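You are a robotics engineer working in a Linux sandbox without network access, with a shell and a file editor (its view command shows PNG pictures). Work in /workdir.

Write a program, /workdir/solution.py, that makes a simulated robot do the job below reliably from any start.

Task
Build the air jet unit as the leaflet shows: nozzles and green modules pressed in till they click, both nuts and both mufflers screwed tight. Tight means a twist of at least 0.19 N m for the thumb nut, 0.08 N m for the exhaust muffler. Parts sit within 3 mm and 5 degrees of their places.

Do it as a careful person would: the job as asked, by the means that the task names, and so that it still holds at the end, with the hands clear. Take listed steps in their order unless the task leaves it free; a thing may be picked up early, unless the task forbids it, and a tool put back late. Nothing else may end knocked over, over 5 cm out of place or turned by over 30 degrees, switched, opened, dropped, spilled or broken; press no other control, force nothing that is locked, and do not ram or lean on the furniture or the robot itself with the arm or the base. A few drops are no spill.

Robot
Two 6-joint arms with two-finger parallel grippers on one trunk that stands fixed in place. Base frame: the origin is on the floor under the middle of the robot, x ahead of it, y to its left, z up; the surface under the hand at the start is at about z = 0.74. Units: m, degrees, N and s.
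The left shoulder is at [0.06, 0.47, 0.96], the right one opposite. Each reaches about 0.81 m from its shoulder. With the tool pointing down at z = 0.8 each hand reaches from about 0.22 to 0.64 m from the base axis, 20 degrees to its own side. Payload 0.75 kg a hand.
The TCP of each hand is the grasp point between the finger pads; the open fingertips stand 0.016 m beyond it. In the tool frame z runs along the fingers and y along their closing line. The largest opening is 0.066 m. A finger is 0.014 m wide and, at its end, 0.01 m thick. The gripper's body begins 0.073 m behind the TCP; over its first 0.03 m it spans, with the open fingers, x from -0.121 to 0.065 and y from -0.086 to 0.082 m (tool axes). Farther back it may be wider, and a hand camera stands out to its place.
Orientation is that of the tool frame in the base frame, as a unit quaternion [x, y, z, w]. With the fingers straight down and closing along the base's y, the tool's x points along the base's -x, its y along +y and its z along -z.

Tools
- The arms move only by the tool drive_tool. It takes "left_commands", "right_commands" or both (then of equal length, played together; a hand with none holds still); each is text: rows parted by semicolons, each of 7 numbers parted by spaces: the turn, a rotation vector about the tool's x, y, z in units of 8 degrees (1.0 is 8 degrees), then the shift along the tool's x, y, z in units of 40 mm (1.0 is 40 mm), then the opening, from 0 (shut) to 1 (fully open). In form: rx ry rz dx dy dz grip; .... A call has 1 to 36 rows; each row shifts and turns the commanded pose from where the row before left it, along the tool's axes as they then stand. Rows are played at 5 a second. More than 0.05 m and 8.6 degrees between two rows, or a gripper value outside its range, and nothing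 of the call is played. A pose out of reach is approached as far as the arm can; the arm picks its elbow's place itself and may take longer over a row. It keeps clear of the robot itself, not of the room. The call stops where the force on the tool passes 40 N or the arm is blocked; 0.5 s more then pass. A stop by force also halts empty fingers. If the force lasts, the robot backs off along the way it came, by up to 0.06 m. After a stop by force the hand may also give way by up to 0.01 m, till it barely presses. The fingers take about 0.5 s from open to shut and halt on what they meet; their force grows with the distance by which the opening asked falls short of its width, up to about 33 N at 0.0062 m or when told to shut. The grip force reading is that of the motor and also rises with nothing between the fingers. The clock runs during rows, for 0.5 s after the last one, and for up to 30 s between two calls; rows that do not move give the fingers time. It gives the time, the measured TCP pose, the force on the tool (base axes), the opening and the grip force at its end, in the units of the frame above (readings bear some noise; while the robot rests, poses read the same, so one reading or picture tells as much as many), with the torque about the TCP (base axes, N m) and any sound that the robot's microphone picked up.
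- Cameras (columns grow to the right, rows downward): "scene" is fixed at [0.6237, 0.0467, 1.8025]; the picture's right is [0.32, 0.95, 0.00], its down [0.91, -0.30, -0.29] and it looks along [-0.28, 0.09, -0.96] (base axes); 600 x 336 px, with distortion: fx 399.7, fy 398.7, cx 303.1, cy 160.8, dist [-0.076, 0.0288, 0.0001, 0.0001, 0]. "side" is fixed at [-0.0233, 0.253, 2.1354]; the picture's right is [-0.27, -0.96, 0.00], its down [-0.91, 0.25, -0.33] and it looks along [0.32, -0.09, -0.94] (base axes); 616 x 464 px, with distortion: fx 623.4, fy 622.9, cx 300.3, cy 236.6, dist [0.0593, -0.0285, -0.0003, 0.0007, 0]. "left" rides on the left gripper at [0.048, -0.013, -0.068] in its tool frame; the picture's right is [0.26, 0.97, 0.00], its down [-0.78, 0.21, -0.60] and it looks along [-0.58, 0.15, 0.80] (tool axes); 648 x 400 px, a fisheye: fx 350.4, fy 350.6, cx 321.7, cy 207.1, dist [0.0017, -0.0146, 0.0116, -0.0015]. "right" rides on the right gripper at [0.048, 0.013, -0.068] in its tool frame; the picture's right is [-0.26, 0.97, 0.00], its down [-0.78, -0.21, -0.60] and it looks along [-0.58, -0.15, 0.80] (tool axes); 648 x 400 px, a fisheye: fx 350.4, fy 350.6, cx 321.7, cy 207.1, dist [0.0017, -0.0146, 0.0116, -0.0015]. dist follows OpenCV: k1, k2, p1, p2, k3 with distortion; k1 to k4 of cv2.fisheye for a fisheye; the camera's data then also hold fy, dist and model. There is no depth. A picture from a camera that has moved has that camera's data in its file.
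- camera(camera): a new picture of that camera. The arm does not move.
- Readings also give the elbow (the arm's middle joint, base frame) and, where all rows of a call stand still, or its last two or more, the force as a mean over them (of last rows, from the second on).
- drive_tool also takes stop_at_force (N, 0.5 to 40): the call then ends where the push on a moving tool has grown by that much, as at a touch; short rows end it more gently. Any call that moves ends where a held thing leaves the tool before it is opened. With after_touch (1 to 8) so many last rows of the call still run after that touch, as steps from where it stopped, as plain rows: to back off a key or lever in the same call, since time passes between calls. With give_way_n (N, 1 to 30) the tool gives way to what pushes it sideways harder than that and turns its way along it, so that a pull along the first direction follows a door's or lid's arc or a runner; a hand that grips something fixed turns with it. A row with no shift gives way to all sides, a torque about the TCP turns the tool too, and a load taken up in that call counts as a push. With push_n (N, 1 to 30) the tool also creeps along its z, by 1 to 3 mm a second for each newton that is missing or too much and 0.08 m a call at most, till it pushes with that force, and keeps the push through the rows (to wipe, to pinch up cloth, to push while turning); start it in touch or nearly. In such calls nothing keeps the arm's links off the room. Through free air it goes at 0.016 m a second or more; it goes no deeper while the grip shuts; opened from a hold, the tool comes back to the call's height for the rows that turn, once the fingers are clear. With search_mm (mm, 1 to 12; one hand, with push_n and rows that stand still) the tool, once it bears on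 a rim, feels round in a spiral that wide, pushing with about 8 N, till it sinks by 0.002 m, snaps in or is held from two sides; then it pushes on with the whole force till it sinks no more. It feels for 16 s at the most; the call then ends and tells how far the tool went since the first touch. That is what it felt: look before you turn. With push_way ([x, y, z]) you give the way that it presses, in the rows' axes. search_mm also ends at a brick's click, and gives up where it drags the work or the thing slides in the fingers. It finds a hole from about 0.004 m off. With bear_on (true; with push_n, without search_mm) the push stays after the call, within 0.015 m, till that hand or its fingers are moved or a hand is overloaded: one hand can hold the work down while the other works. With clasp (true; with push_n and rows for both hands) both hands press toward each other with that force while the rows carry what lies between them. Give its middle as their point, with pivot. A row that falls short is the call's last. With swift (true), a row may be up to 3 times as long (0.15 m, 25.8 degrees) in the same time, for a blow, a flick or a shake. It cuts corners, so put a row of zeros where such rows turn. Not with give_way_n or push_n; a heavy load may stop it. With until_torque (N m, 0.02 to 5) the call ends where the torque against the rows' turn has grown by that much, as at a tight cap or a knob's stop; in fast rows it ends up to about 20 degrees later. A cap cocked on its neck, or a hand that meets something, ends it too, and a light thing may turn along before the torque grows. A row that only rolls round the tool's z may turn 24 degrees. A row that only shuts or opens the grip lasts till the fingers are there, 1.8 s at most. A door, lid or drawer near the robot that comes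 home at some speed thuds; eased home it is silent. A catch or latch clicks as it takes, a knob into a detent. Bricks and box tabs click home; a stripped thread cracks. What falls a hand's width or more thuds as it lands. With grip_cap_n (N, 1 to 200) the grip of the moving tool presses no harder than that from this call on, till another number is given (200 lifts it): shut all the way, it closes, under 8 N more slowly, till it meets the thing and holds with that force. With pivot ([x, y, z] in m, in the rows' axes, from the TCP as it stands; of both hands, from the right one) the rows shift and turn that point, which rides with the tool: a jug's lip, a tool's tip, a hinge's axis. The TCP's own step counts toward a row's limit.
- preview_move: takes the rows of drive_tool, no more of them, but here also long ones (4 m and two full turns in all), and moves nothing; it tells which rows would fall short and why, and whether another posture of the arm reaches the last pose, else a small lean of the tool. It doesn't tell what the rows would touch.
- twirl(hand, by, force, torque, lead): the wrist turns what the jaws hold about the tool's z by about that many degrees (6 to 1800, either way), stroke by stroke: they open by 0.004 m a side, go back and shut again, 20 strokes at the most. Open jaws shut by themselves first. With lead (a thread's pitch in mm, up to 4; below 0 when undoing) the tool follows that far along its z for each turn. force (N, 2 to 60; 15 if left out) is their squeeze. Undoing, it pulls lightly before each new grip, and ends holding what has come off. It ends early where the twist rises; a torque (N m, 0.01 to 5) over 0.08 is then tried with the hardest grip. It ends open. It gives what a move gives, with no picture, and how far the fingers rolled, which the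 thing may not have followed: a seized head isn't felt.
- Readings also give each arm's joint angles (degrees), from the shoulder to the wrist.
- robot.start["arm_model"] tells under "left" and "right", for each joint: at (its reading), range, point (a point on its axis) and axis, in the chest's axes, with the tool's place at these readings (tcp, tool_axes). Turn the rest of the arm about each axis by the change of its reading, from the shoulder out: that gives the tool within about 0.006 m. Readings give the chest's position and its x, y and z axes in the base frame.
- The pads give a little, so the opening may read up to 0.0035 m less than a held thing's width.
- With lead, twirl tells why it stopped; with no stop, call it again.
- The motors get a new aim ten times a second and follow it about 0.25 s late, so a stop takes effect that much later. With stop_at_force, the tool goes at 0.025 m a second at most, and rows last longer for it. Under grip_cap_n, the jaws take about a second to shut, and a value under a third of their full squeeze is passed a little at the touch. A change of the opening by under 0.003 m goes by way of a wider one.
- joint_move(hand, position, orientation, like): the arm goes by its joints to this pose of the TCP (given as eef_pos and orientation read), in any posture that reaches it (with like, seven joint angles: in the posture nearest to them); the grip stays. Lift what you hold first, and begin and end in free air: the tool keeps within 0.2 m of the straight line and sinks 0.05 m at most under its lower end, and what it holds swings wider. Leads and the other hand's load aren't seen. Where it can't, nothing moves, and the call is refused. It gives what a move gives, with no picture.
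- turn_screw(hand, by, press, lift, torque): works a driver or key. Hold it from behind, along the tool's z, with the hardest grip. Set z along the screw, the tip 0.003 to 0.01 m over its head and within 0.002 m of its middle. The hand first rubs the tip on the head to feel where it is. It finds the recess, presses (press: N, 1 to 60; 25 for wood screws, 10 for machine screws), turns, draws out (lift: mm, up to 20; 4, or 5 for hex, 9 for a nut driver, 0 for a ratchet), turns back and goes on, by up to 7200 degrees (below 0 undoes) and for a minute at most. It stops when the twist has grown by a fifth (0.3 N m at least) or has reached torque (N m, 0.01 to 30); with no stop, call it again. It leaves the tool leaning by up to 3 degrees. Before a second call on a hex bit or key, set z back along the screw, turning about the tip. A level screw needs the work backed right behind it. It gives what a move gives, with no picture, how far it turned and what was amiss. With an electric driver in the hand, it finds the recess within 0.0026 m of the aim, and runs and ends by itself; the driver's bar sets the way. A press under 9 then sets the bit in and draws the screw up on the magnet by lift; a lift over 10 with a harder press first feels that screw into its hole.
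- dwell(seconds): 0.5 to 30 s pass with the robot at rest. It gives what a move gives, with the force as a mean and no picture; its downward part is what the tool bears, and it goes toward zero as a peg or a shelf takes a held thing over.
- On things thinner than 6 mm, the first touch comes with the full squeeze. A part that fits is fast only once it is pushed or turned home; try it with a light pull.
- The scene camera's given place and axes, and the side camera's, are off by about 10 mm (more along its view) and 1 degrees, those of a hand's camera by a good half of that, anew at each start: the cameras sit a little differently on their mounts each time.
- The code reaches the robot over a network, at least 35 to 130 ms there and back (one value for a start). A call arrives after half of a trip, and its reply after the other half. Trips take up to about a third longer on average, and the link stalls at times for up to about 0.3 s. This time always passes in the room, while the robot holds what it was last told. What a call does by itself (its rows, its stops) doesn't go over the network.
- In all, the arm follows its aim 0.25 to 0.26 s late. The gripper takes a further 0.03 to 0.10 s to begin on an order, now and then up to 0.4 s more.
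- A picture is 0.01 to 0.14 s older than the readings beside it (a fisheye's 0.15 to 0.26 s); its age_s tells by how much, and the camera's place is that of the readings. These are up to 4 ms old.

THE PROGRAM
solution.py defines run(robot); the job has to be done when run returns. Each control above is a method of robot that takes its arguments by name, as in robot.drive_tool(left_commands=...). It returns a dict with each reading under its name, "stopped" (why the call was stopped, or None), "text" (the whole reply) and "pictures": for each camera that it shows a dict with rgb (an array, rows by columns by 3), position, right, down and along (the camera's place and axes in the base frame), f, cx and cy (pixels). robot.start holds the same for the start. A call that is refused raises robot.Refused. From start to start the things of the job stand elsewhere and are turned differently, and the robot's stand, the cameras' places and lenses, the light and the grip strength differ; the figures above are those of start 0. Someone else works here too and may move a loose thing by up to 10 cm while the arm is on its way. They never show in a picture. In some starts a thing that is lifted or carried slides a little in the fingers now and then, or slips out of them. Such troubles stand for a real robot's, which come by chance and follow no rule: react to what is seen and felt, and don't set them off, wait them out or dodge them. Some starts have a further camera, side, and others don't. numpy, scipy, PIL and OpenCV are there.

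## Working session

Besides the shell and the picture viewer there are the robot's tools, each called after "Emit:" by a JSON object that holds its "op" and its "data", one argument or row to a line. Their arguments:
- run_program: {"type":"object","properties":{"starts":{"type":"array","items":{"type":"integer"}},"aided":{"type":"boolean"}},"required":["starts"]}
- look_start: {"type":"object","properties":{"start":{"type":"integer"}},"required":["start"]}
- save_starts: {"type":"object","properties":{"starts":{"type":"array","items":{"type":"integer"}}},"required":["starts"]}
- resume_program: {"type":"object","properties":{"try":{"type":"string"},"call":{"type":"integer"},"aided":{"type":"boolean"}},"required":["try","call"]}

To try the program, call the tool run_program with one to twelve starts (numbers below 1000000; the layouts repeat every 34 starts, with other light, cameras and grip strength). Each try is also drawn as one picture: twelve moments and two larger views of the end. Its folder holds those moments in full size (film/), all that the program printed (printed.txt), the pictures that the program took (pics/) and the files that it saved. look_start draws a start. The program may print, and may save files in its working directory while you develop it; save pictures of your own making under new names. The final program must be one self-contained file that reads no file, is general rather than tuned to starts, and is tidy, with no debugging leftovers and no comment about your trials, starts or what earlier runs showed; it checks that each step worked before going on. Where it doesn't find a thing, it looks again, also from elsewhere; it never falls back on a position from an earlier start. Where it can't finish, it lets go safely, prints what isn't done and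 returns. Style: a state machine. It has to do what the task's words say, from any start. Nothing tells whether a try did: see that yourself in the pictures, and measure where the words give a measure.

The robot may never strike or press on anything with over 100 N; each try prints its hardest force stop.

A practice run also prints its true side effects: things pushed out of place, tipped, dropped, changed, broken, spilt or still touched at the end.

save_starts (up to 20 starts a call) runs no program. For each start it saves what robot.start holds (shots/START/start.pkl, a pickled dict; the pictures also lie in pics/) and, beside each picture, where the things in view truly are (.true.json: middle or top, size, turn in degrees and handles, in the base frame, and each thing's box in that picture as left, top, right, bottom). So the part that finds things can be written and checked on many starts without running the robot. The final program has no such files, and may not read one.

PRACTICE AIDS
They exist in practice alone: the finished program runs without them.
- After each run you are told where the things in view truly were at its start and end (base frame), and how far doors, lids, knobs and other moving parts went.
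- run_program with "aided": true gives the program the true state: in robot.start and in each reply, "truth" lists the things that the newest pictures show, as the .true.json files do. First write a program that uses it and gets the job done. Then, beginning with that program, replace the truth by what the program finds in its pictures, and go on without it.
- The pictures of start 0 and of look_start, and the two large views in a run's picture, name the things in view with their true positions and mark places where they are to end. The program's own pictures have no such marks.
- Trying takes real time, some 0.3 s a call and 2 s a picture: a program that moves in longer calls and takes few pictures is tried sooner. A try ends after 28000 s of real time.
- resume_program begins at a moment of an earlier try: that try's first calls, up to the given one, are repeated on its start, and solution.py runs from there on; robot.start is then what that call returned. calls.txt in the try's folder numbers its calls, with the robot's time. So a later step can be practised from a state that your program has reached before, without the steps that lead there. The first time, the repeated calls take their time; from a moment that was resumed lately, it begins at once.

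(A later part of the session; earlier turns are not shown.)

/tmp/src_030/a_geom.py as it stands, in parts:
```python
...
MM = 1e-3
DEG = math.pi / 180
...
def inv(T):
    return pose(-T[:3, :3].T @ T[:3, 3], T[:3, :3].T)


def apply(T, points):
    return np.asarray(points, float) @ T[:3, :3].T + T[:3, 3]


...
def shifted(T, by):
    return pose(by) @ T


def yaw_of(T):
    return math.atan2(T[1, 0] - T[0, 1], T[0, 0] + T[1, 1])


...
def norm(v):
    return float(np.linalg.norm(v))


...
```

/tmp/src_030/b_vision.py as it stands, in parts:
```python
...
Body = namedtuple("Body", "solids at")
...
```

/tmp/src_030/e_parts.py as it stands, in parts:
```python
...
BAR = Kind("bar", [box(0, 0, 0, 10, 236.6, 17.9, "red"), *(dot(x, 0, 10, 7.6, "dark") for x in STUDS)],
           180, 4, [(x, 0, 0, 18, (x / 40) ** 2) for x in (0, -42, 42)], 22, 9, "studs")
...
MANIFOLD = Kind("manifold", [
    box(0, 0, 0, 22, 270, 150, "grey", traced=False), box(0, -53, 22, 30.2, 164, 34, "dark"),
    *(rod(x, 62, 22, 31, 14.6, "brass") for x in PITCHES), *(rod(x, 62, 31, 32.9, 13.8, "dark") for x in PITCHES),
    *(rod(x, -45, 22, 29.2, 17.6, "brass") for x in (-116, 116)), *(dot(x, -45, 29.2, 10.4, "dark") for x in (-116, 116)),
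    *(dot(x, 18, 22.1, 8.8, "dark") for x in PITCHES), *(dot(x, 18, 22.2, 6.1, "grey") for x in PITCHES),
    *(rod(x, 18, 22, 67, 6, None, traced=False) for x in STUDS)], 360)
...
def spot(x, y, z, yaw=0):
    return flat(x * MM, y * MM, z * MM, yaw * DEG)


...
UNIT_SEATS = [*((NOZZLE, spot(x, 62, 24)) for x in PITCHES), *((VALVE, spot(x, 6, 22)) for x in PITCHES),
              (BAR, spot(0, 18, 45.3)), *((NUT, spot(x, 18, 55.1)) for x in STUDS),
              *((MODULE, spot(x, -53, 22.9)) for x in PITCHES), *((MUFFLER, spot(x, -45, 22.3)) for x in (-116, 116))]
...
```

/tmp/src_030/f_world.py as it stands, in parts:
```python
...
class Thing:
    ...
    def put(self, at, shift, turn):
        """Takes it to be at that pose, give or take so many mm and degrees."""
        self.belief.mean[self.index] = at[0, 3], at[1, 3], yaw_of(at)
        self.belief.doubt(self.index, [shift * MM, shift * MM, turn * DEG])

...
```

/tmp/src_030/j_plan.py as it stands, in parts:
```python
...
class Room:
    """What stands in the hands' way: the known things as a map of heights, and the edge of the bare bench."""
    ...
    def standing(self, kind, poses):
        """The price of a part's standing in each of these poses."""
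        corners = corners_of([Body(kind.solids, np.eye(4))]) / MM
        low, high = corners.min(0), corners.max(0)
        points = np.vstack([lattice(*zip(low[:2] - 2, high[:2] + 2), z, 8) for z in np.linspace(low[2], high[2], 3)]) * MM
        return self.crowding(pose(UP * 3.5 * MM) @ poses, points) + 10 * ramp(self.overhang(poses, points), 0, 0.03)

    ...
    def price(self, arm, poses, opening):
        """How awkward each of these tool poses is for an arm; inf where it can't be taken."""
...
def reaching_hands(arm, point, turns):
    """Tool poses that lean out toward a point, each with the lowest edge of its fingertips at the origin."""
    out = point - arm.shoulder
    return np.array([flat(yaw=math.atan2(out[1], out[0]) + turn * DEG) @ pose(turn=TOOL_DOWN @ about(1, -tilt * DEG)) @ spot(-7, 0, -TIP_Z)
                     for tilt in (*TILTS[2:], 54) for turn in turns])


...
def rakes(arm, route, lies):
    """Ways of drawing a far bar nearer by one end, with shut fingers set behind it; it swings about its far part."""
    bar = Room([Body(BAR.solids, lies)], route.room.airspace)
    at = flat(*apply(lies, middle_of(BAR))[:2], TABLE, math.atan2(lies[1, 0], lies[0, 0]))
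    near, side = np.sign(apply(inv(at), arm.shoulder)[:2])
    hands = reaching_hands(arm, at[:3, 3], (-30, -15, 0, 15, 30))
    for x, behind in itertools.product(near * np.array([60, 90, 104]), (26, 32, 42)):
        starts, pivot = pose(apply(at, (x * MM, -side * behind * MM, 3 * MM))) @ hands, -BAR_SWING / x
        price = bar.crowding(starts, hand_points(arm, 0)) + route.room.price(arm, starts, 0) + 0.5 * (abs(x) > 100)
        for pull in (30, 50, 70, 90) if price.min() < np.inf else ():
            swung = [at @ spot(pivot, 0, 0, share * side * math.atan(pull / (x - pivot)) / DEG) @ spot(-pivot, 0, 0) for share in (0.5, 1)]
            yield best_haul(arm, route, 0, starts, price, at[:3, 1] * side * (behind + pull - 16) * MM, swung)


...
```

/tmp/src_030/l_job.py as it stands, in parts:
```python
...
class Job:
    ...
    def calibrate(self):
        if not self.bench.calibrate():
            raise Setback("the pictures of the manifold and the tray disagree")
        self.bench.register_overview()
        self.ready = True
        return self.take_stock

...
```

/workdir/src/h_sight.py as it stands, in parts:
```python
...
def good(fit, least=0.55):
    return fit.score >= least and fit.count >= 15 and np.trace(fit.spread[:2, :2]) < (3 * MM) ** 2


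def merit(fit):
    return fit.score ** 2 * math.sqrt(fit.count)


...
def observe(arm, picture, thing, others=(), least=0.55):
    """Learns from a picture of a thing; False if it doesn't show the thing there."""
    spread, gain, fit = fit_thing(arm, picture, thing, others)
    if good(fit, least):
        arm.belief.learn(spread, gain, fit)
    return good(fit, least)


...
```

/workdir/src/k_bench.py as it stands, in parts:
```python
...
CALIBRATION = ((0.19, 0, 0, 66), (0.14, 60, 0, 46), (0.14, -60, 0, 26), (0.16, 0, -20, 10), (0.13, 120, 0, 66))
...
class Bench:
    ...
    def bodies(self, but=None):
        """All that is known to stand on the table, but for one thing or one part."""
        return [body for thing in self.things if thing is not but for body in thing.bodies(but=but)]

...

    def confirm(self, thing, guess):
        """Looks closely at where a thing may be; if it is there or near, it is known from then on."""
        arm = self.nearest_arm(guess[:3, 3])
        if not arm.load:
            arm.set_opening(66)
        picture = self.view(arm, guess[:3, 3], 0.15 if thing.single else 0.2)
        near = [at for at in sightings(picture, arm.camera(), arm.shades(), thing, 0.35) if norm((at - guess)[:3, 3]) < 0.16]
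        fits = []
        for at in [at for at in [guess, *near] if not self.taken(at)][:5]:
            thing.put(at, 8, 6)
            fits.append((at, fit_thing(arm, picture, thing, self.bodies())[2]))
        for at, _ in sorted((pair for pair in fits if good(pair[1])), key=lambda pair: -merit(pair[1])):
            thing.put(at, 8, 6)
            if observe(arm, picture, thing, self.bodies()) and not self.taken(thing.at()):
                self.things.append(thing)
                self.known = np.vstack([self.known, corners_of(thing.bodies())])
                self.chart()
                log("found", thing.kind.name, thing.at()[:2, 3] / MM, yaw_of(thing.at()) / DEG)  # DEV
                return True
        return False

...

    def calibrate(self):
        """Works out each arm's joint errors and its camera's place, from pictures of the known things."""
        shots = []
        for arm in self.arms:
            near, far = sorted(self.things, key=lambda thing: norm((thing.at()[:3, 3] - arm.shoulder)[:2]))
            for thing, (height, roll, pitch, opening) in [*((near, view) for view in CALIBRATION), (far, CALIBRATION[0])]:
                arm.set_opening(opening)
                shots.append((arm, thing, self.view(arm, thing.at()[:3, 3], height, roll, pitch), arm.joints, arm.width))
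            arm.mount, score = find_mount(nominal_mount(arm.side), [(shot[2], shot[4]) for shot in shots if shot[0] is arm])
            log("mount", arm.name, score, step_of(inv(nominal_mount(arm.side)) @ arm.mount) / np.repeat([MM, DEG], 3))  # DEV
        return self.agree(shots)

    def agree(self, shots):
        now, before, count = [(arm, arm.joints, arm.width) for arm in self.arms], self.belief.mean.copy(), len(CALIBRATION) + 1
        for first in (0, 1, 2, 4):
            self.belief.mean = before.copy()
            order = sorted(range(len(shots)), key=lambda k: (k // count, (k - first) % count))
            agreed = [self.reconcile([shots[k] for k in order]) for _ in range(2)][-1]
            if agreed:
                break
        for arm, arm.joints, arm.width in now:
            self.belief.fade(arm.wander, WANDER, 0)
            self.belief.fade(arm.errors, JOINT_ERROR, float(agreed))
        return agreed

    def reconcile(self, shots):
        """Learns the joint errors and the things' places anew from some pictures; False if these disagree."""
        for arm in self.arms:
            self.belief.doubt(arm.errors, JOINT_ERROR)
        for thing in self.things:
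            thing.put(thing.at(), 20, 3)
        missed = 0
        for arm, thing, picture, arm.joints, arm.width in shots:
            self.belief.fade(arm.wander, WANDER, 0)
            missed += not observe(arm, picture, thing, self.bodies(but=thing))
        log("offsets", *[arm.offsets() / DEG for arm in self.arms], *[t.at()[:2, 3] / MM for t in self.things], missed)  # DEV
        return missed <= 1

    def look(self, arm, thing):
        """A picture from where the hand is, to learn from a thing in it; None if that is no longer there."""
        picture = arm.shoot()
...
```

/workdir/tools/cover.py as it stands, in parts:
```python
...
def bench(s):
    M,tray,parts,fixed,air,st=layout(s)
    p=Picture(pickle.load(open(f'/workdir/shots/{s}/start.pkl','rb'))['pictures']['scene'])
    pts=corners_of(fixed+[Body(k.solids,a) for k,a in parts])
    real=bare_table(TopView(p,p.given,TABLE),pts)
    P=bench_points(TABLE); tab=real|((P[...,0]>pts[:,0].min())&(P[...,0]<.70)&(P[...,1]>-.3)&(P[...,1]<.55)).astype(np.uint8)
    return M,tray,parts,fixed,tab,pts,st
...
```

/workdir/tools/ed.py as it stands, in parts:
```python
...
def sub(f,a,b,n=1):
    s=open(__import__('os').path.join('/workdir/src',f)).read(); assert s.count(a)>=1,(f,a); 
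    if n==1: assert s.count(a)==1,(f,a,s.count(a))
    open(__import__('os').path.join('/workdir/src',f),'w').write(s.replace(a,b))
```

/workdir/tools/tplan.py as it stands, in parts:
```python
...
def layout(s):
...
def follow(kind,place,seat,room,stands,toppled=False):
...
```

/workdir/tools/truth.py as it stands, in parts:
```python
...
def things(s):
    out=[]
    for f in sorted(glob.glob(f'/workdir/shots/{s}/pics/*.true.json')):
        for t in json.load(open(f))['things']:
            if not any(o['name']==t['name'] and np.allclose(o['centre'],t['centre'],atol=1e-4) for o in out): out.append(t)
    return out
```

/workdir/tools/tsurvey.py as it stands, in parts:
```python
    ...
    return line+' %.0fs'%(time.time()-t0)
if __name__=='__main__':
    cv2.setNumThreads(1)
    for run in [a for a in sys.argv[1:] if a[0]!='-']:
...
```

```bash
cd /workdir; python3 - <<'EOF'
import sys; sys.path.insert(0,'tools')
from ed import sub
sub('k_bench.py','''    def confirm(self, thing, guess):
        """Looks closely at where a thing may be; if it is there or near, it is known from then on."""
''','''    def confirm(self, thing, guess, looks=2):
        """Looks closely at where a thing may be; if it is there or near, it is known from then on.

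        A big thing that seems to lie well aside may be half out of the picture, so it gets a second look.
        """
''')
sub('k_bench.py','''            thing.put(at, 8, 6)
            if observe(arm, picture, thing, self.bodies()) and''','''            if looks > 1 and not thing.single and norm((at - guess)[:3, 3]) > 0.07:
                return self.confirm(thing, at, looks - 1)
            thing.put(at, 8, 6)
            if observe(arm, picture, thing, self.bodies()) and''')
sub('k_bench.py','''    def calibrate(self):
        """Works out each arm's joint errors and its camera's place, from pictures of the known things."""''','''    def calibrate(self, slack=0):
        """Works out each arm's joint errors and its camera's place; False if more pictures than the slack don't fit."""''')
sub('k_bench.py','''        return self.agree(shots)

    def agree(self, shots):
        now, before, count = [(arm, arm.joints, arm.width) for arm in self.arms], self.belief.mean.copy(), len(CALIBRATION) + 1
        for first in (0, 1, 2, 4):
            self.belief.mean = before.copy()
            order = sorted(range(len(shots)), key=lambda k: (k // count, (k - first) % count))
            agreed = [self.reconcile([shots[k] for k in order]) for _ in range(2)][-1]
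            if agreed:
                break
        for arm''','''        now = [(arm, arm.joints, arm.width) for arm in self.arms]
        agreed = self.agree(shots) <= slack
        for arm''')
sub('k_bench.py','''        return agreed

    def reconcile(self, shots):
        """Learns the joint errors and the things' places anew from some pictures; False if these disagree."""''','''        return agreed

    def agree(self, shots):
        """Reconciles the pictures in several orders and keeps the best outcome; the number that don't fit it."""
        before, count, outcomes = self.belief.mean.copy(), len(CALIBRATION) + 1, []
        for first in (0, 1, 2, 4):
            self.belief.mean = before.copy()
            order = sorted(range(len(shots)), key=lambda k: (k // count, (k - first) % count))
            missed = [self.reconcile([shots[k] for k in order]) for _ in range(2)][-1]
            outcomes.append((missed, self.belief.mean.copy(), self.belief.spread.copy()))
            if not missed:
                break
        missed, self.belief.mean, self.belief.spread = min(outcomes, key=lambda outcome: outcome[0])
        return missed

    def reconcile(self, shots):
        """Learns the joint errors and the things' places anew from some pictures; the number that don't fit."""''')
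sub('k_bench.py','''        return missed <= 1
''','''        return missed
''')
sub('l_job.py','''        if not self.bench.calibrate():''','''        if not self.bench.calibrate(slack=self.setbacks // 2):''')
EOF
sed -n '/def calibrate/,/def look(/p' src/k_bench.py; export OMP_NUM_THREADS=1 OPENBLAS_NUM_THREADS=1; R=$(ls runs | grep ^030_); (python3 tools/tsurvey.py $(for r in $R; do echo $r:1 $r:2; done) 030_start199:{3,4,5} 030_start202:{3,4,5} > /tmp/new_survey.txt 2>&1 &); sleep 420; cat /tmp/old_survey.txt; echo; cat /tmp/new_survey.txt
```

```text
    def calibrate(self, slack=0):
        """Works out each arm's joint errors and its camera's place; False if more pictures than the slack don't fit."""
        shots = []
        for arm in self.arms:
            near, far = sorted(self.things, key=lambda thing: norm((thing.at()[:3, 3] - arm.shoulder)[:2]))
            for thing, (height, roll, pitch, opening) in [*((near, view) for view in CALIBRATION), (far, CALIBRATION[0])]:
                arm.set_opening(opening)
                shots.append((arm, thing, self.view(arm, thing.at()[:3, 3], height, roll, pitch), arm.joints, arm.width))
            arm.mount, score = find_mount(nominal_mount(arm.side), [(shot[2], shot[4]) for shot in shots if shot[0] is arm])
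            log("mount", arm.name, score, step_of(inv(nominal_mount(arm.side)) @ arm.mount) / np.repeat([MM, DEG], 3))  # DEV
        now = [(arm, arm.joints, arm.width) for arm in self.arms]
        agreed = self.agree(shots) <= slack
        for arm, arm.joints, arm.width in now:
            self.belief.fade(arm.wander, WANDER, 0)
            self.belief.fade(arm.errors, JOINT_ERROR, float(agreed))
        return agreed

    def agree(self, shots):
        """Reconciles the pictures in several orders and keeps the best outcome; the number that don't fit it."""
        before, count, outcomes = self.belief.mean.copy(), len(CALIBRATION) + 1, []
        for first in (0, 1, 2, 4):
            self.belief.mean = before.copy()
            order = sorted(range(len(shots)), key=lambda k: (k // count, (k - first) % count))
            missed = [self.reconcile([shots[k] for k in order]) for _ in range(2)][-1]
            outcomes.append((missed, self.belief.mean.copy(), self.belief.spread.copy()))
            if not missed:
                break
        missed, self.belief.mean, self.belief.spread = min(outcomes, key=lambda outcome: outcome[0])
        return missed

    def reconcile(self, shots):
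        """Learns the joint errors and the things' places anew from some pictures; the number that don't fit."""
        for arm in self.arms:
            self.belief.doubt(arm.errors, JOINT_ERROR)
        for thing in self.things:
            thing.put(thing.at(), 20, 3)
        missed = 0
        for arm, thing, picture, arm.joints, arm.width in shots:
            self.belief.fade(arm.wander, WANDER, 0)
            missed += not observe(arm, picture, thing, self.bodies(but=thing))
        log("offsets", *[arm.offsets() / DEG for arm in self.arms], *[t.at()[:2, 3] / MM for t in self.things], missed)  # DEV
        return missed

    def look(self, arm, thing):
030_start150:1  mani    4mm 0.99/378 tray    0mm 0.99/392 | True 2 99 99 99 98 98 96 99 99 95 99 98 99 |  0.2 14s
030_start150:2  mani    6mm 0.99/374 tray    5mm 0.99/393 | True 2 99 99 99 97 98 98 99 99 95 99 97 99 |  0.2 15s
030_start155:1  mani   12mm 0.79/266 tray   24mm 1.00/398 | True 2 79 68 86 86 78 95 99 99 96 99 99 79 |  0.4 13s
030_start155:2  OUT OF PICTURES 5s
030_start157:1  mani   12mm 0.95/415 tray   13mm 1.00/396 | True 2 98 99 96 99 97 97 99 99 95 99 99 98 |  0.8 16s
030_start157:2  mani   10mm 0.93/420 tray   13mm 1.00/385 | True 2 99 99 96 99 97 96 99 98 95 99 99 98 |  1.0 17s
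030_start162:1  mani    8mm 0.99/467 tray    6mm 1.00/412 | True 2 98 97 97 98 97 96 99 99 94 99 97 90 |  0.5 16s
030_start162:2  mani    4mm 1.00/466 tray   11mm 1.00/422 | True 2 98 97 97 98 97 96 99 99 94 99 97 90 |  0.4 19s
030_start170:1  mani   14mm 0.99/320 tray   14mm 1.00/307 | True 2 98 98 91 98 99 96 99 99 92 99 97 98 |  0.6 15s
030_start170:2  mani   21mm 0.99/318 tray    9mm 1.00/295 | True 2 98 98 91 98 99 96 99 99 92 99 97 98 |  0.5 15s
030_start171:1  mani   17mm 0.96/439 tray   18mm 1.00/423 | True 2 97 98 95 98 98 95 99 98 95 99 99 91 |  0.2 15s
030_start171:2  mani   15mm 0.95/445 tray   19mm 1.00/419 | True 2 97 98 95 98 98 95 99 98 95 99 99 91 |  0.3 18s
030_start188:1  mani   10mm 0.92/345 tray   11mm 1.00/399 | True 2 98 99 91 99 96 96 99 94 95 99 99 89 |  0.6 18s
030_start188:2  mani    6mm 0.93/365 tray   17mm 1.00/419 | True 2 97 99 90 99 96 96 99 94 95 99 99 89 |  0.4 13s
030_start199:1  mani  126mm 0.85/137 tray   18mm 0.99/320 | False 8 34 93 46 12 18 24 97 18 99 99 87 99 |  4.8 29s
030_start199:2  mani   17mm 0.69/216 tray    9mm 0.98/317 | True 2 96 79 84 81 71 94 99 99 87 99 98 82 |  1.4 11s
030_start200:1  mani   16mm 0.98/402 tray   18mm 0.95/321 | True 2 96 99 98 98 99 95 95 98 95 99 99 98 |  0.2 14s
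030_start200:2  mani   10mm 0.97/401 tray    7mm 0.96/321 | True 2 96 99 98 98 99 95 95 98 95 99 98 98 |  0.2 15s
030_start201:1  mani   16mm 1.00/429 tray   10mm 1.00/322 | True 2 99 99 94 98 99 95 99 98 98 99 99 98 |  0.3 13s
030_start201:2  mani   26mm 1.00/423 tray   13mm 0.98/354 | True 2 98 99 94 98 99 94 99 98 98 99 99 97 |  0.5 14s
030_start202:1  mani    7mm 0.99/471 tray   19mm 0.99/419 | True 2 98 99 99 99 99 97 99 96 94 99 96 86 |  3.3 15s
030_start202:2  mani   11mm 0.99/486 tray   17mm 1.00/418 | True 2 98 99 99 99 98 97 98 96 94 99 97 86 |  3.3 14s
030_start203:1  mani   13mm 0.80/313 tray   21mm 0.97/382 | True 2 87 93 85 97 98 98 95 92 96 98 99 84 |  0.5 17s
030_start203:2  mani   24mm 0.81/308 tray   20mm 0.96/383 | True 2 88 94 86 97 98 98 96 92 95 97 99 84 |  0.6 17s
030_start199:3  mani   24mm 0.74/232 tray   10mm 0.99/329 | True 2 96 79 85 80 70 94 99 99 87 99 98 82 |  1.4 12s
030_start199:4  mani  117mm 0.85/135 tray   18mm 0.98/319 | False 8 36 95 43 12 11 24 98 18 99 99 87 99 |  3.1 40s
030_start199:5  mani  120mm 0.84/131 tray    7mm 0.98/320 | False 8 16 91 42 13 20 14 98 21 99 99 87 99 |  3.6 35s
030_start202:3  mani    8mm 1.00/471 tray   23mm 0.99/426 | True 2 98 99 99 99 99 96 99 96 94 99 96 85 |  3.3 17s
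030_start202:4  mani   18mm 0.99/468 tray   19mm 0.99/425 | True 2 98 99 98 99 99 97 99 96 94 99 96 87 |  3.3 18s

030_start150:1  mani    4mm 0.99/378 tray    0mm 0.99/392 | True 2 99 99 99 98 98 96 99 99 95 99 98 99 |  0.2 20s
030_start150:2  mani    6mm 0.99/374 tray    5mm 0.99/393 | True 2 99 99 99 97 98 98 99 99 95 99 97 99 |  0.2 15s
030_start155:1  mani   10mm 0.80/268 tray   24mm 1.00/398 | True 2 79 78 85 86 79 95 99 98 96 99 99 79 |  0.5 17s
030_start155:2  OUT OF PICTURES 7s
030_start157:1  mani   12mm 0.95/415 tray   13mm 1.00/396 | True 2 98 99 96 99 97 97 99 99 95 99 99 98 |  0.8 14s
030_start157:2  mani   10mm 0.93/420 OUT OF PICTURES 15s
030_start162:1  mani    8mm 0.99/467 OUT OF PICTURES 14s
030_start162:2  mani    4mm 1.00/466 tray   11mm 1.00/422 | True 2 98 97 97 98 97 96 99 99 94 99 97 90 |  0.4 16s
030_start170:1  mani   14mm 0.99/320 tray   14mm 1.00/307 | True 2 98 98 91 98 99 96 99 99 92 99 97 98 |  0.6 15s
030_start170:2  mani   21mm 0.99/318 tray    9mm 1.00/295 | True 2 98 98 91 98 99 96 99 99 92 99 97 98 |  0.5 14s
030_start171:1  mani   17mm 0.96/439 tray   18mm 1.00/423 | True 2 97 98 95 98 98 95 99 98 95 99 99 91 |  0.2 13s
030_start171:2  mani   15mm 0.95/445 OUT OF PICTURES 9s
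030_start188:1  mani    6mm 0.93/357 OUT OF PICTURES 9s
030_start188:2  mani    6mm 0.93/365 tray   17mm 1.00/419 | True 2 97 99 90 99 96 96 99 94 95 99 99 89 |  0.4 15s
030_start199:1  mani   36mm 0.77/255 tray   18mm 0.99/320 | True 2 96 78 86 81 73 94 99 99 86 99 98 82 |  1.5 12s
030_start199:2  mani   17mm 0.70/223 tray    9mm 0.98/317 | True 2 96 78 85 80 71 94 99 99 87 99 98 82 |  1.4 13s
030_start200:1  mani   16mm 0.98/402 tray   18mm 0.95/321 | True 2 96 99 98 98 99 95 95 98 95 99 99 98 |  0.2 18s
030_start200:2  mani   10mm 0.97/401 tray    7mm 0.96/321 | True 2 96 99 98 98 99 95 95 98 95 99 98 98 |  0.2 13s
030_start201:1  mani   16mm 1.00/429 OUT OF PICTURES 12s
030_start201:2  mani   26mm 1.00/423 tray   13mm 0.98/354 | True 2 98 99 94 98 99 94 99 98 98 99 99 97 |  0.5 17s
030_start202:1  mani    7mm 0.99/471 tray   19mm 0.99/419 | True 2 98 99 99 99 99 97 99 96 94 99 96 86 |  3.3 18s
030_start202:2  mani   11mm 0.99/486 OUT OF PICTURES 10s
030_start203:1  mani   13mm 0.80/313 tray   21mm 0.97/382 | True 2 88 93 85 96 98 98 96 92 96 98 99 84 |  0.5 19s
030_start203:2  mani   24mm 0.83/319 tray   20mm 0.96/383 | True 2 89 94 85 96 98 98 95 93 95 98 99 83 |  0.4 18s
030_start199:3  mani   24mm 0.76/247 tray   10mm 0.99/329 | True 2 95 78 86 81 72 94 99 99 87 99 98 83 |  1.4 13s
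030_start199:4  OUT OF PICTURES 7s
030_start199:5  mani   28mm 0.75/243 OUT OF PICTURES 10s
030_start202:3  mani    8mm 1.00/471 tray   23mm 0.99/426 | True 2 98 99 99 99 99 96 99 96 94 99 96 85 |  3.3 16s
030_start202:4  mani   18mm 0.99/468 OUT OF PICTURES 12s
```

```bash
cd /workdir; python3 - <<'EOF'
import sys; sys.path.insert(0,'tools')
from ed import sub
sub('k_bench.py','''        for at, _ in sorted((pair for pair in fits if good(pair[1])), key=lambda pair: -merit(pair[1])):
''','''        fits = [(merit(fit) * math.exp(-norm(fit.step[:2]) / 0.5), at) for at, fit in fits if good(fit)]
        for _, at in sorted(fits, key=lambda pair: -pair[0]):
''')
s=open('tools/tsurvey.py').read()
s=s.replace("if __name__=='__main__':\n","""if '-a' in sys.argv:
    plain=h_sight.match
    def aliased(picture,camera,bodies,others,pivot,spread,start=np.zeros(6),search=True):
        fit=plain(picture,camera,bodies,others,pivot,spread,start,search)
        if search and np.trace(spread[:2,:2])>(11*MM)**2:
            d=(42,0,0) if bodies[0].solids is MANIFOLD.solids else (0,46,0)
            return plain(picture,camera,bodies,others,pivot,spread,fit.step+np.r_[bodies[0].at[:3,:3]@d*MM,0,0,0]*np.random.choice([-1,1]),False)
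        return fit
    h_sight.match=aliased
if __name__=='__main__':
""")
open('tools/tsurvey.py','w').write(s)
EOF
export OMP_NUM_THREADS=1 OPENBLAS_NUM_THREADS=1; (python3 tools/tsurvey.py 030_start157:2 030_start162:1 030_start171:2 030_start188:1 030_start201:1 030_start202:2 030_start199:{1,4,5} > /tmp/a.txt 2>&1 &) ; python3 tools/tsurvey.py -a 030_start{202,157,162,171,188,201,203,200}; sleep 10; echo; cat /tmp/a.txt
```

```text
030_start202    mani   21mm 0.99/477 tray   16mm 0.99/420 | True 2 98 99 98 99 99 97 99 96 94 99 96 86 |  3.3 19s
030_start157    mani    3mm 0.93/421 tray    9mm 1.00/389 | True 2 99 99 97 99 97 97 99 98 95 99 99 98 |  0.9 20s
030_start162    mani    2mm 1.00/471 tray    9mm 1.00/422 | True 2 99 97 96 99 98 96 99 99 93 99 97 89 |  0.4 19s
030_start171    mani    9mm 0.95/442 tray   15mm 1.00/413 | True 2 97 98 95 98 98 95 98 98 95 99 99 92 |  0.3 16s
030_start188    mani    6mm 0.94/355 tray   10mm 1.00/410 | True 2 99 99 90 99 96 97 99 94 95 99 99 90 |  0.4 17s
030_start201    mani    5mm 1.00/429 tray    8mm 0.98/367 | True 2 99 99 94 98 99 95 99 98 98 99 99 98 |  0.3 18s
030_start203    mani   10mm 0.80/294 tray   12mm 0.96/382 | True 2 90 94 86 96 98 98 99 92 95 98 99 85 |  0.3 19s
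030_start200    mani   10mm 0.98/399 tray   11mm 0.95/297 | True 2 96 98 98 98 99 95 96 98 95 99 98 98 |  0.2 17s

030_start157:2  mani   18mm 0.93/408 tray   13mm 1.00/385 | True 2 98 99 96 99 97 96 99 99 95 99 99 98 |  1.0 18s
030_start162:1  mani    3mm 0.99/463 tray    6mm 1.00/412 | True 2 99 98 96 99 97 97 99 99 94 99 97 89 |  0.5 18s
030_start171:2  mani   15mm 0.95/445 tray    6mm 1.00/406 | True 2 97 98 95 98 98 95 99 98 95 99 99 91 |  0.2 18s
030_start188:1  mani    6mm 0.93/357 tray   11mm 1.00/399 | True 2 98 99 90 99 96 96 99 94 95 99 99 89 |  0.4 14s
030_start201:1  mani   16mm 1.00/429 tray   10mm 1.00/322 | True 2 99 99 94 98 99 95 99 98 98 99 99 98 |  0.3 14s
030_start202:2  mani   32mm 1.00/471 tray   47mm 1.00/417 | True 2 98 99 98 99 99 97 99 96 94 99 96 86 |  3.3 17s
030_start199:1  mani   36mm 0.77/255 tray   18mm 0.99/320 | True 2 96 78 86 81 73 94 99 99 86 99 98 82 |  1.5 15s
030_start199:4  OUT OF PICTURES 6s
030_start199:5  mani   28mm 0.75/243 tray    7mm 0.98/320 | True 2 96 78 85 80 71 94 99 99 87 99 98 82 |  1.4 17s
```

```bash
cd /workdir; cat tools/tplan.py; grep "^found\|ahead" runs/030_start157/log.txt | head -30
```

```text
import sys,pickle,json,time; sys.path[:0]=['/workdir/src','/workdir/tools']
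from j_plan import *
import i_find; i_find.log=lambda *a:None
from truth import things
class A:
    failed_at = []
    def __init__(s,n): s.name=n;s.side=SIDES[n];s.shoulder=np.array([.06,.47*SIDES[n],.96])
    def offsets(s): return np.zeros(6)
arms=[A('left'),A('right')]
def layout(s):
    T=things(s);g=lambda n:[flat(*t['centre'][:2],TABLE,t['yaw']*DEG) for t in T if t['name']==n]
    M=g('valve manifold')[0]@spot(0,-2.5,0);nz=g('air nozzle');tray=flat(*np.mean([a[:3,3] for a in nz],0),yaw_of(nz[0])+math.pi)
    parts=[(k,tray@a) for k,a in TRAY_SEATS]+[(VALVE,a) for a in g('solenoid valve')]+[(BAR,a) for a in g('clamp bar')]+[(NUT,a) for a in g('thumb nut')]
    d=pickle.load(open(f'/workdir/shots/{s}/start.pkl','rb'));p=Picture(d['pictures']['scene'])
    c=[a for a in sightings(p,p.given,(),Thing(Belief(),NUT),.6) if norm((a-parts[-1][1])[:2,3])>.04]
    parts.append((NUT,c[0] if c else tray@spot(110,0,0)))
    fixed=[Body(MANIFOLD.solids,M),Body(TRAY.solids,tray)]
    pts=corners_of(fixed+[Body(k.solids,a) for k,a in parts])
    m=np.zeros(BENCH_SHAPE,np.uint8);cv2.fillConvexPoly(m,convex_patch(pts),1,shift=4)
    P=bench_points(TABLE);tab=(cv2.dilate(m,disc(.03))>0)|((P[...,0]>pts[:,0].min())&(P[...,0]<.70)&(P[...,1]>-.3)&(P[...,1]<.62))
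    st=P[::10,::10][cv2.erode(tab.astype(np.uint8),disc(.016))[::10,::10]>0]
    return M,tray,parts,fixed,airspace_over(tab.astype(np.uint8)),[pose(p) for p in st if p[0]<.62]
def follow(kind,place,seat,room,stands,toppled=False):
    R=Route(arms,room,kind,seat,stands,toppled);txt=''
    for hop in range(6):
        pr,arm,g,tw=R.pick(place)
        if pr>3 and place[2,3]<.76 and kind in (BAR,NUT,VALVE):
            r=min((r for a in arms for r in (rakes if kind is BAR else tugs)(a,R,place)),key=lambda r:r.price,default=None)
            if r and r.price<pr: txt+='(%.1f rake %.1f %s%d %.0f)'%(pr,r.price,r.arm.name[0],round(tilt_of(r.start)/DEG),norm((r.end-r.start)[:3,3])/MM); place=r.leaves; continue
        if hop==0: txt='%.1f'%pr
        if not np.isfinite(pr): break
        _,place,done=R.drop(arm,g);txt+='%s%d%s'%(arm.name[0].upper(),round(tilt_of(g.at)/DEG)*(-1 if g.at[2,0]>0.01 else 1),('*' if g.price else '')+('' if done else '~' if lean_of(place)>.2 else '^' if place[2,3]>.75 else '_%d'%(place[0,3]*100) if kind is NUT else '_'))
        if done and kind is NOZZLE: txt+='<%d'%math.degrees(math.acos(min(1,abs(unit((place@g.at)[:2,0])@unit((place[:3,3]-arm.shoulder)[:2])))))
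        if done: break
    return txt
if __name__=='__main__':
  only=[a for a in sys.argv[1:] if not a.isdigit()]
  for s in [int(a) for a in sys.argv[1:] if a.isdigit()]:
    M,tray,parts,fixed,air,st=layout(s);out=[];t0=time.time();rng=np.random.default_rng(s)
    for kind,seat in UNIT_SEATS:
        cand=[i for i,(k,a) in enumerate(parts) if k is kind];i=min(cand,key=lambda i:norm(parts[i][1][:2,3]-arms[0].shoulder[:2]));place=parts.pop(i)[1]
        room=Room(fixed+[Body(k.solids,a) for k,a in parts],air)
        stands=st+([M@l for l in UNIT_LEDGES] if kind not in(VALVE,BAR) else [])
        if 'fall' in only:
            if len(cand)==2 or kind is BAR:
                rest=level_rests(kind)[rng.integers(1,len(level_rests(kind)))] if kind is not NOZZLE and kind is not MUFFLER else lying_rests(kind)[0]
                at=flat(*place[:2,3],TABLE+(.0139 if kind in(NOZZLE,MODULE,MUFFLER) else 0),rng.uniform(0,6.3))@rest
                t1=time.time(); out.append(kind.name[:2]+'[%d]'%(lean_of(at)/DEG+.5)+follow(kind,at,M@seat,room,stands,True)+'(%.0fs)'%(time.time()-t1))
        elif not only or kind.name in only: out.append(kind.name[:2]+follow(kind,place,M@seat,room,stands))
        if kind in (NUT,MUFFLER):
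            try: p=plan_strokes(arms,Room(fixed,air),kind,M@seat); out[-1:]=[''.join(out[-1:])+'{%s%d:%d}'%(p.arm.name[0],round(tilt_of(p.grasp.at)/DEG)*(-1 if p.grasp.price else 1),p.last-p.first)]
            except Setback: out.append('{NONE}')
        fixed.append(Body(kind.solids,M@seat))
    print(s,' '.join(out),'%.0fs'%(time.time()-t0),flush=True)
found manifold [382.52 198.75] -98.1
found tray [376.16 -50.93] -1.08
found valve [395.6  406.45] -62.73
found valve [597.37 415.18] -36.25
found valve [499.81 529.77] -132.35
found valve [593.49 292.74] 113.78
found bar [568.82 119.34] 66.63
found nut [ 573.18 -136.41] -0.48
found nut [ 437.86 -223.58] -3.28
STATE look_ahead call 85 t 196.5 fit nozzle
   ahead valve [396.03 406.76] 0.41 0.41
   ahead valve [597.06 415.59] 0.41 0.41
   ahead valve [499.74 530.11] 0.41 0.41
   ahead valve [593.29 293.06] 0.47 0.47
   ahead bar [568.91 119.36] inf inf
   ahead nut [ 573.41 -136.37] 2.29 1.98
   ahead nut [ 437.86 -223.58] 2.43 2.03
found fallen bar [516.23 136.13 740.87] 11.63
found fallen bar [518.73 133.59 736.38] 16.64
found fallen bar [505.39 131.04 740.02] 15.35
found fallen bar [491.9  134.12 733.31] 16.87
```

```bash
cd /workdir; cp src/j_plan.py /tmp/j_old.py; python3 - <<'EOF'
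import sys; sys.path.insert(0,'tools')
from ed import sub
sub('j_plan.py','''    """Ways of drawing a far bar nearer by one end, with shut fingers set behind it; it swings about its far part."""''',
'''    """Ways of drawing a bar nearer, or out of a tight place, with shut fingers set beside one end; it swings about the other."""''')
sub('j_plan.py','''    near, side = np.sign(apply(inv(at), arm.shoulder)[:2])
    hands = reaching_hands(arm, at[:3, 3], (-30, -15, 0, 15, 30))
    for x, behind in itertools.product(near * np.array([60, 90, 104]), (26, 32, 42)):
''','''    hands = reaching_hands(arm, at[:3, 3], (-30, -15, 0, 15, 30))
    for x, side, behind in itertools.product((60, 90, 104, -60, -90, -104), (1, -1), (26, 32, 42)):
''')
sub('j_plan.py','''        for pull in (30, 50, 70, 90) if price.min() < np.inf else ():
            swung''','''        for pull in (30, 50, 70, 90) if price.min() < 12 else ():
            swung''')
EOF
cat > /tmp/tbar.py <<'EOF'
import sys; sys.path[:0]=['/workdir/tools']
from tplan import *
import importlib.util
sp=importlib.util.spec_from_file_location('j_old','/tmp/j_old.py'); old=importlib.util.module_from_spec(sp); sp.loader.exec_module(old)
import tplan,j_plan
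for s in map(int,sys.argv[1:]):
    M,tray,parts,fixed,air,st=layout(s); rng=np.random.default_rng(s)
    bar=[a for k,a in parts if k is BAR][0]
    rest=[Body(k.solids,a) for k,a in parts if k.name in('nut','module','muffler')]+[Body(k.solids,M@a) for k,a in UNIT_SEATS[:8]]
    room=Room(fixed+rest,air); n=0
    for k in range(200):
        a=rng.uniform(0,6.3); at=shifted(bar,np.r_[math.cos(a),math.sin(a),0]*rng.uniform(.06,.1))@spot(0,0,0,rng.uniform(-15,15))
        if room.standing(BAR,at[None])[0]>1.5 or at[0,3]>bar[0,3]+.03: continue
        out=[]
        for r in (old.rakes,j_plan.rakes):
            tplan.rakes=r; t0=time.time(); out.append(follow(BAR,at,M@UNIT_SEATS[8][1],room,st)+' %.0fs'%(time.time()-t0))
            if 'rake' not in out[0] and 'inf' not in out[0]: break
        print(s,np.round(at[:2,3]/MM),round(yaw_of(at)/DEG),'gap%.1f'%room.standing(BAR,at[None])[0],' || '.join(out),flush=True); n+=1
        if n==4: break
EOF
export OMP_NUM_THREADS=1 OPENBLAS_NUM_THREADS=1; (timeout 400 python3 /tmp/tbar.py 21 3 5 7 9 11 > /tmp/a.txt 2>&1 &); timeout 400 python3 /tmp/tbar.py 13 15 17 19 23 25; sleep 5; cat /tmp/a.txt
```

```text
13 [495. 361.] 124 gap0.0 0.1L0 2s
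13 [455. 258.] 123 gap0.0 0.1L0 2s
13 [432. 341.] 100 gap0.0 0.1L0 1s
13 [518. 200.] 112 gap0.0 0.1L0 1s
15 [490. 376.] 0 gap0.0 0.1L0 1s
15 [508. 390.] 4 gap0.0 0.1L0 1s
15 [430. 429.] -9 gap0.0 0.1L0 1s
15 [427. 441.] 0 gap0.0 0.1L0 1s
17 [502. 320.] -93 gap0.0 0.1L0 2s
17 [473. 306.] -83 gap0.0 0.1L0 1s
17 [469. 289.] -91 gap0.0 0.1L0 1s
17 [570. 341.] -79 gap0.0 0.1L0 1s
19 [508. 263.] 92 gap0.4 0.1L0 1s
19 [521. 245.] 96 gap0.1 0.1L0 1s
19 [600. 291.] 97 gap0.0 0.1L0 1s
19 [580. 280.] 77 gap0.0 0.1L0 1s
23 [587. -52.] -82 gap0.0 (inf rake 2.6 r24 86)R24_L0 6s || (inf rake 2.6 r24 86)R24_L0 12s
23 [636.  95.] -65 gap0.0 2.1L42_L0 4s
23 [553.  81.] -65 gap0.1 3.3L6*_L0 5s
23 [614. 114.] -63 gap0.0 1.6L24_L0 4s
25 [555. 229.] -84 gap0.0 0.1L0 1s
25 [609. 275.] -62 gap0.0 0.1L0 1s
25 [540. 257.] -86 gap0.0 0.1L0 1s
25 [582. 260.] -79 gap0.0 0.1L0 1s
21 [586.  40.] -107 gap0.0 (5.6 rake 3.1 l36 66)L36_L0 8s || (5.6 rake 3.1 l36 66)L36_L0 11s
21 [512. 151.] -99 gap0.0 0.2L0 1s
21 [539.  61.] -108 gap0.0 (5.1 rake 1.6 l18 66)L12 7s || (5.1 rake 1.6 l18 66)L12 13s
21 [548.  56.] -122 gap0.4 (4.8 rake 1.8 l24 106)L6 7s || (4.8 rake 1.8 l24 106)L6 10s
3 [513. 121.] 70 gap0.4 3.3L0*_L0 5s
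```

```bash
cd /workdir; sleep 20; cat /tmp/a.txt | tail -n +5; cat > /tmp/tbar2.py <<'EOF'
import sys; sys.path[:0]=['/workdir/tools']
from tplan import *
import importlib.util
sp=importlib.util.spec_from_file_location('j_old','/tmp/j_old.py'); old=importlib.util.module_from_spec(sp); sp.loader.exec_module(old)
import tplan,j_plan
for s in map(int,sys.argv[1:]):
    M,tray,parts,fixed,air,st=layout(s)
    rest=[Body(k.solids,a) for k,a in parts if k.name in('nut','module','muffler')]+[Body(k.solids,M@a) for k,a in UNIT_SEATS[:8]]
    room=Room(fixed+rest,air)
    for x,gap,yaw in ((60,2,0),(60,8,0),(0,6,0),(-60,10,3),(0,14,0)):
        at=M@spot(x,75+9+gap,0,yaw)
        out=[]
        for r in (old.rakes,j_plan.rakes):
            tplan.rakes=r; t0=time.time(); out.append(follow(BAR,at,M@UNIT_SEATS[8][1],room,st)+' %.0fs'%(time.time()-t0))
            if 'rake' not in out[0] and 'inf' not in out[0]: break
        print(s,x,gap,np.round(at[:2,3]/MM),round(yaw_of(at)/DEG),' || '.join(out),flush=True)
EOF
export OMP_NUM_THREADS=1 OPENBLAS_NUM_THREADS=1; (timeout 300 python3 /tmp/tbar2.py 3 > /tmp/b.txt 2>&1 &); timeout 300 python3 /tmp/tbar2.py 21; sleep 10; cat /tmp/b.txt
```

```text
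3 [513. 121.] 70 gap0.4 3.3L0*_L0 5s
3 [546. 129.] 91 gap0.0 0.2L6 1s
3 [509. 274.] 92 gap0.0 0.1L0 1s
3 [554. 280.] 90 gap0.0 0.1L0 1s
5 [521. 168.] -80 gap0.0 0.1L0 1s
5 [483. 140.] -91 gap0.0 0.5L0 1s
5 [508.  51.] -75 gap0.0 0.6L12 1s
5 [522. 201.] -90 gap0.0 0.1L0 1s
7 [560. 155.] 118 gap0.0 0.2L6 2s
7 [478.  98.] 100 gap0.0 0.1L0 1s
7 [546. 162.] 107 gap0.0 0.1L0 1s
7 [479.  85.] 92 gap0.0 0.1L0 2s
9 [473. 303.] -95 gap0.0 0.2L0 1s
9 [512. 292.] -84 gap0.0 0.1L0 1s
9 [508. 145.] -97 gap0.4 0.1L0 1s
9 [491. 158.] -92 gap0.0 0.1L0 1s
11 [609. 308.] -73 gap0.0 0.1L0 1s
11 [626. 299.] -84 gap0.0 0.3L6 1s
11 [684. 276.] -73 gap0.7 5.4L30*_L0 8s
11 [611. 426.] -81 gap0.0 0.1L0 1s
21 60 2 [476. 129.] -95 inf 4s || inf 5s
21 60 8 [482. 128.] -95 inf 4s || inf 6s
21 0 6 [485. 188.] -95 inf 4s || inf 4s
21 -60 10 [494. 248.] -92 inf 3s || inf 3s
21 0 14 [493. 188.] -95 inf 3s || inf 4s
3 60 2 [280. 253.] 107 inf 4s || inf 5s
3 60 8 [274. 251.] 107 inf 4s || inf 5s
3 0 6 [293. 194.] 107 inf 4s || inf 5s
3 -60 10 [307. 136.] 110 inf 5s || inf 5s
3 0 14 [286. 192.] 107 inf 3s || inf 4s
```

```bash
cd /workdir; cp /tmp/j_old.py src/j_plan.py; tools/lg.sh 030_start171 815 875 150 | grep -v "slid$\|   J " | cut -c1-140; echo ------; tools/lg.sh 030_start199 1225 1275 150 | grep -v "slid$\|   J " | cut -c1-140
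```

```text
STATE sink call 815 t 1450.2 fit module
   lower 4.79 6.99 [0.  0.7 6.9]
STATE click call 816 t 1451.8 fit module
      [817] ['heard: snap']
   STOP left [-1.3  1.4  4.5] the left: [-0.0001, 0.0001, -0.0064] | heard: snap | stopped in row 3 (left hand): it sank and bears again, or
   pressed 20 0.73
STATE release call 818 t 1455.5 fit module
STATE review call 820 t 1458.7 fit module
   pic 157 call 821 left
   obs manifold 0.78 682 [-0.1   0.05  0.18] [ 0.05  0.09 -0.02]
   part module 1.0 89 [0.34 0.13 1.03] [ 0.02 -0.49 -0.35]
STATE choose call 821 t 1458.7 fit module
   pick 1.41 right tilt 0.0 across 28 [ 451.   -128.21  779.  ]
STATE approach call 821 t 1458.7 fit module
   pic 158 call 826 right
   obs tray 1.0 359 [1.16 0.45 0.51] [-0.01 -0.14 -0.44]
   part module 1.0 96 [0.18 0.09 0.02] [ 0.14 -0.04  0.17]
STATE grip call 826 t 1474.5 fit module
   settled 0 [ 0.04 -0.06 -0.9 ] [-0.14  0.14 -0.13]
   shut 26.9 26.3 [-1.5  0.   4.5]
STATE lift call 829 t 1479.4 fit module
   pic 159 call 831 right
   load module 1.0 81 [ 1.18  0.11 -0.03] [-0.09 -0.4   0.12] 
STATE carry call 831 t 1481.6 fit module
   drop 1.4 [380.   0. 740.] False
STATE set_down call 831 t 1481.6 fit module
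   pic 160 call 834 right
   load module 1.0 81 [1.17 0.04 0.03] [-0.17 -0.2  -0.06] 
   settled 0 [0.08 1.26 1.46] [ 0.02 -0.1   0.16]
   lower -1.96 1.38 [ 0.  -0.1  0.8]
   lower -3.46 0.01 [-1.  -2.3  3.4]
   lower -4.96 -0.06 [-0.5 -1.3  6. ]
   pic 161 call 841 right
   obs module 1.0 99 [ 0.44 -0.26  0.17] [0.03 0.   0.07]
STATE choose call 841 t 1502.7 fit module
   pick 0.4 left tilt 0.0 across 20 [384.51   2.69 773.  ]
STATE approach call 841 t 1502.7 fit module
   pic 162 call 846 left
   obs module 0.0 0 [ 0. -0.  0.] [-0. -0.  0.]
   obs module 0.0 0 [-0.  0.  0.] [ 0.  0. -0.]
SETBACK call 846 approach the module is not where it was
STATE recover call 846 t 1513.7 fit module
STATE search call 847 t 1516.7 fit module
   pic 163 call 849 left
   sighted module 1.0 0.33 0.02 45.0
   sighted module 0.85 0.44 -0.16 165.0
   obs module 0.0 0 [0. 0. 0.] [0. 0. 0.]
   obs module 0.75 57 [-0.96 -0.47  0.16] [-0.01 -0.01 -0.24]
   obs module 0.75 57 [-0.96 -0.47  0.16] [-0.01 -0.01 -0.24]
found module [329.82  24.18] 44.76
STATE choose call 849 t 1519.2 fit module
   pick 0.4 left tilt 0.0 across 20 [329.82  24.18 773.  ]
STATE approach call 849 t 1519.2 fit module
   pic 164 call 851 left
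   obs module 0.8 94 [ 0.55 -0.24  1.1 ] [-0.11 -0.05 -0.17]
STATE grip call 851 t 1523.5 fit module
   settled 0 [-0.32 -0.41  0.89] [-0.07 -0.22 -0.19]
   shut 18.9 27.4 [-0.8  3.2  2.9]
STATE lift call 854 t 1527.8 fit module
   pic 165 call 856 left
   load module 0.83 64 [ 0.48  0.19 -0.74] [ 0.35  0.77 -0.01] 
STATE carry call 856 t 1529.9 fit module
   drop 0.4 [325.03 200.1  762.9 ] True
STATE align call 856 t 1529.9 fit module
   pic 166 call 859 left
   obs manifold 0.89 599 [ 0.04  0.16 -0.05] [ 0.    0.14 -0.11]
   load module 0.84 63 [ 0.9   0.   -1.16] [ 0.04  0.72 -0.19] 
   settled 0 [ 0.25  0.02 -0.34] [-0.22 -0.03 -0.08]
   pic 167 call 862 left
   obs manifold 0.89 512 [-0.    0.19  0.45] [-0.01  0.04 -0.05]
   load module 0.81 62 [ 1.08 -0.06 -1.4 ] [ 0.06  0.46 -0.03] 
   aligned [ 0.05 -0.43 -0.04 -0.11  0.15  0.07]
STATE sink call 862 t 1537.0 fit module
   lower 5.34 6.76 [-0.6  0.7  5.4]
   lower 3 6.37 [-2.4  3.2  8.1]
STATE click call 864 t 1539.6 fit module
      [865] ['heard: snap']
   STOP left [-0.5  0.9  1.4] the left: [0.0003, 0.0001, -0.0063] | heard: snap | stopped in row 3 (left hand): it sank and bears again, or 
   pressed 20 -0.1
STATE release call 866 t 1544.8 fit module
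STATE review call 868 t 1548.0 fit module
   pic 168 call 869 left
   obs manifold 0.84 744 [-0.01 -0.13  0.03] [ 0.03  0.1  -0.01]
   part module 0.99 87 [0.41 0.07 0.75] [-0.05 -0.67  0.05]
STATE choose call 869 t 1548.0 fit module
   pick 1.41 right tilt 0.0 across 28 [ 445.21 -173.49  779.  ]
STATE approach call 869 t 1548.0 fit module
   pic 169 call 874 right
   obs tray 1.0 312 [1.18 0.15 0.48] [ 0.   -0.09 -0.28]
   part module 1.0 93 [0.15 0.14 0.02] [0.15 0.02 0.2 ]
STATE grip call 874 t 1564.3 fit module
------
STATE choose call 1225 t 2466.2 fit module
   pick 1.41 right tilt 0.0 across 28 [467.01 -81.48 779.  ]
STATE approach call 1225 t 2466.2 fit module
   pic 229 call 1230 right
   obs tray 0.99 277 [ 0.64 -0.01 -0.12] [-0.01  0.02 -0.33]
   part module 1.0 101 [0.11 0.   0.02] [0.07 0.02 0.11]
STATE grip call 1230 t 2482.4 fit module
   settled 0 [-0.85  0.51 -1.21] [ 0.1   0.17 -0.04]
   shut 27.1 24.4 [-1.5 -0.9  4.4]
STATE lift call 1233 t 2487.0 fit module
   pic 230 call 1235 right
   load module 1.0 78 [0.63 0.07 0.18] [-0.33 -0.62 -0.  ] 
STATE carry call 1235 t 2489.2 fit module
   drop 1.41 [360.  20. 740.] False
STATE set_down call 1235 t 2489.2 fit module
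   pic 231 call 1238 right
   load module 1.0 78 [0.64 0.05 0.12] [-0.35 -0.37 -0.29] 
   settled 0 [-0.65  0.6  -0.71] [ 0.02  0.04 -0.04]
   lower 0.21 0.11 [-0.6 -2.5  0.5]
   lower -3 -1.0 [-4.3 -7.3  4. ]
   lower -4.5 -0.98 [-2.2 -3.6  4.8]
   lower -6.0 -0.98 [-4.1 -7.   6.2]
   pic 232 call 1246 right
   obs module 1.0 89 [-0.36 -0.4  -0.46] [-0.02  0.04  0.38]
STATE choose call 1246 t 2509.8 fit module
   pick 0.51 left tilt 0.0 across 20 [362.2   20.71 773.  ]
STATE approach call 1246 t 2509.8 fit module
   pic 233 call 1251 left
   obs module 0.0 0 [0. 0. 0.] [0. 0. 0.]
   obs module 0.0 0 [0. 0. 0.] [0. 0. 0.]
SETBACK call 1251 approach the module is not where it was
STATE recover call 1251 t 2520.9 fit module
STATE search call 1252 t 2523.8 fit module
   pic 234 call 1254 left
   sighted module 0.87 0.42 0.22 135.0
   sighted module 0.83 0.45 -0.13 75.0
   obs module 0.0 0 [0. 0. 0.] [0. 0. 0.]
   obs module 0.4 19 [-0.98  0.75 -0.09] [0.01 0.01 1.57]
   sighted module 0.99 0.4 0.21 90.0
   sighted module 0.97 0.44 -0.12 60.0
   pic 235 call 1261 right
   sighted module 0.99 0.34 -0.07 135.0
   sighted module 0.92 0.43 -0.16 60.0
   obs module 1.0 73 [-0.31  0.39  0.43] [  0.05  -0.02 -17.46]
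   obs module 0.38 25 [0.09 8.93 0.2 ] [ 0.03 -0.02 -2.79]
   obs module 1.0 73 [-0.31  0.39  0.43] [  0.05  -0.02 -17.46]
found module [335.07 -62.43] 42.58
STATE choose call 1261 t 2537.9 fit module
   pick 0.54 left tilt 6.0 across 20 [334.5  -61.81 773.64]
STATE approach call 1261 t 2537.9 fit module
   pic 236 call 1266 left
   obs module 0.92 82 [-0.28 -2.2   2.62] [-0.28 -0.1  -0.43]
STATE grip call 1266 t 2549.1 fit module
   settled 2 [0.32 0.71 0.42] [ 0.08  0.38 -0.21]
   shut 19.1 24.1 [-1.5  3.4  0.7]
STATE lift call 1271 t 2556.4 fit module
   pic 237 call 1273 left
   load module 0.97 71 [-0.71  0.14 -2.3 ] [ 0.36  0.55 -0.07] 
STATE carry call 1273 t 2558.8 fit module
   drop 0.53 [403.21 164.5  762.9 ] True
STATE align call 1273 t 2558.8 fit module
   pic 238 call 1276 left
   obs manifold 0.92 579 [ 0.82 -0.75  0.29] [-0.06  0.08 -0.07]
   load module 0.94 80 [ 0.04 -0.04 -2.91] [ 0.45 -0.61 -0.11] 
```

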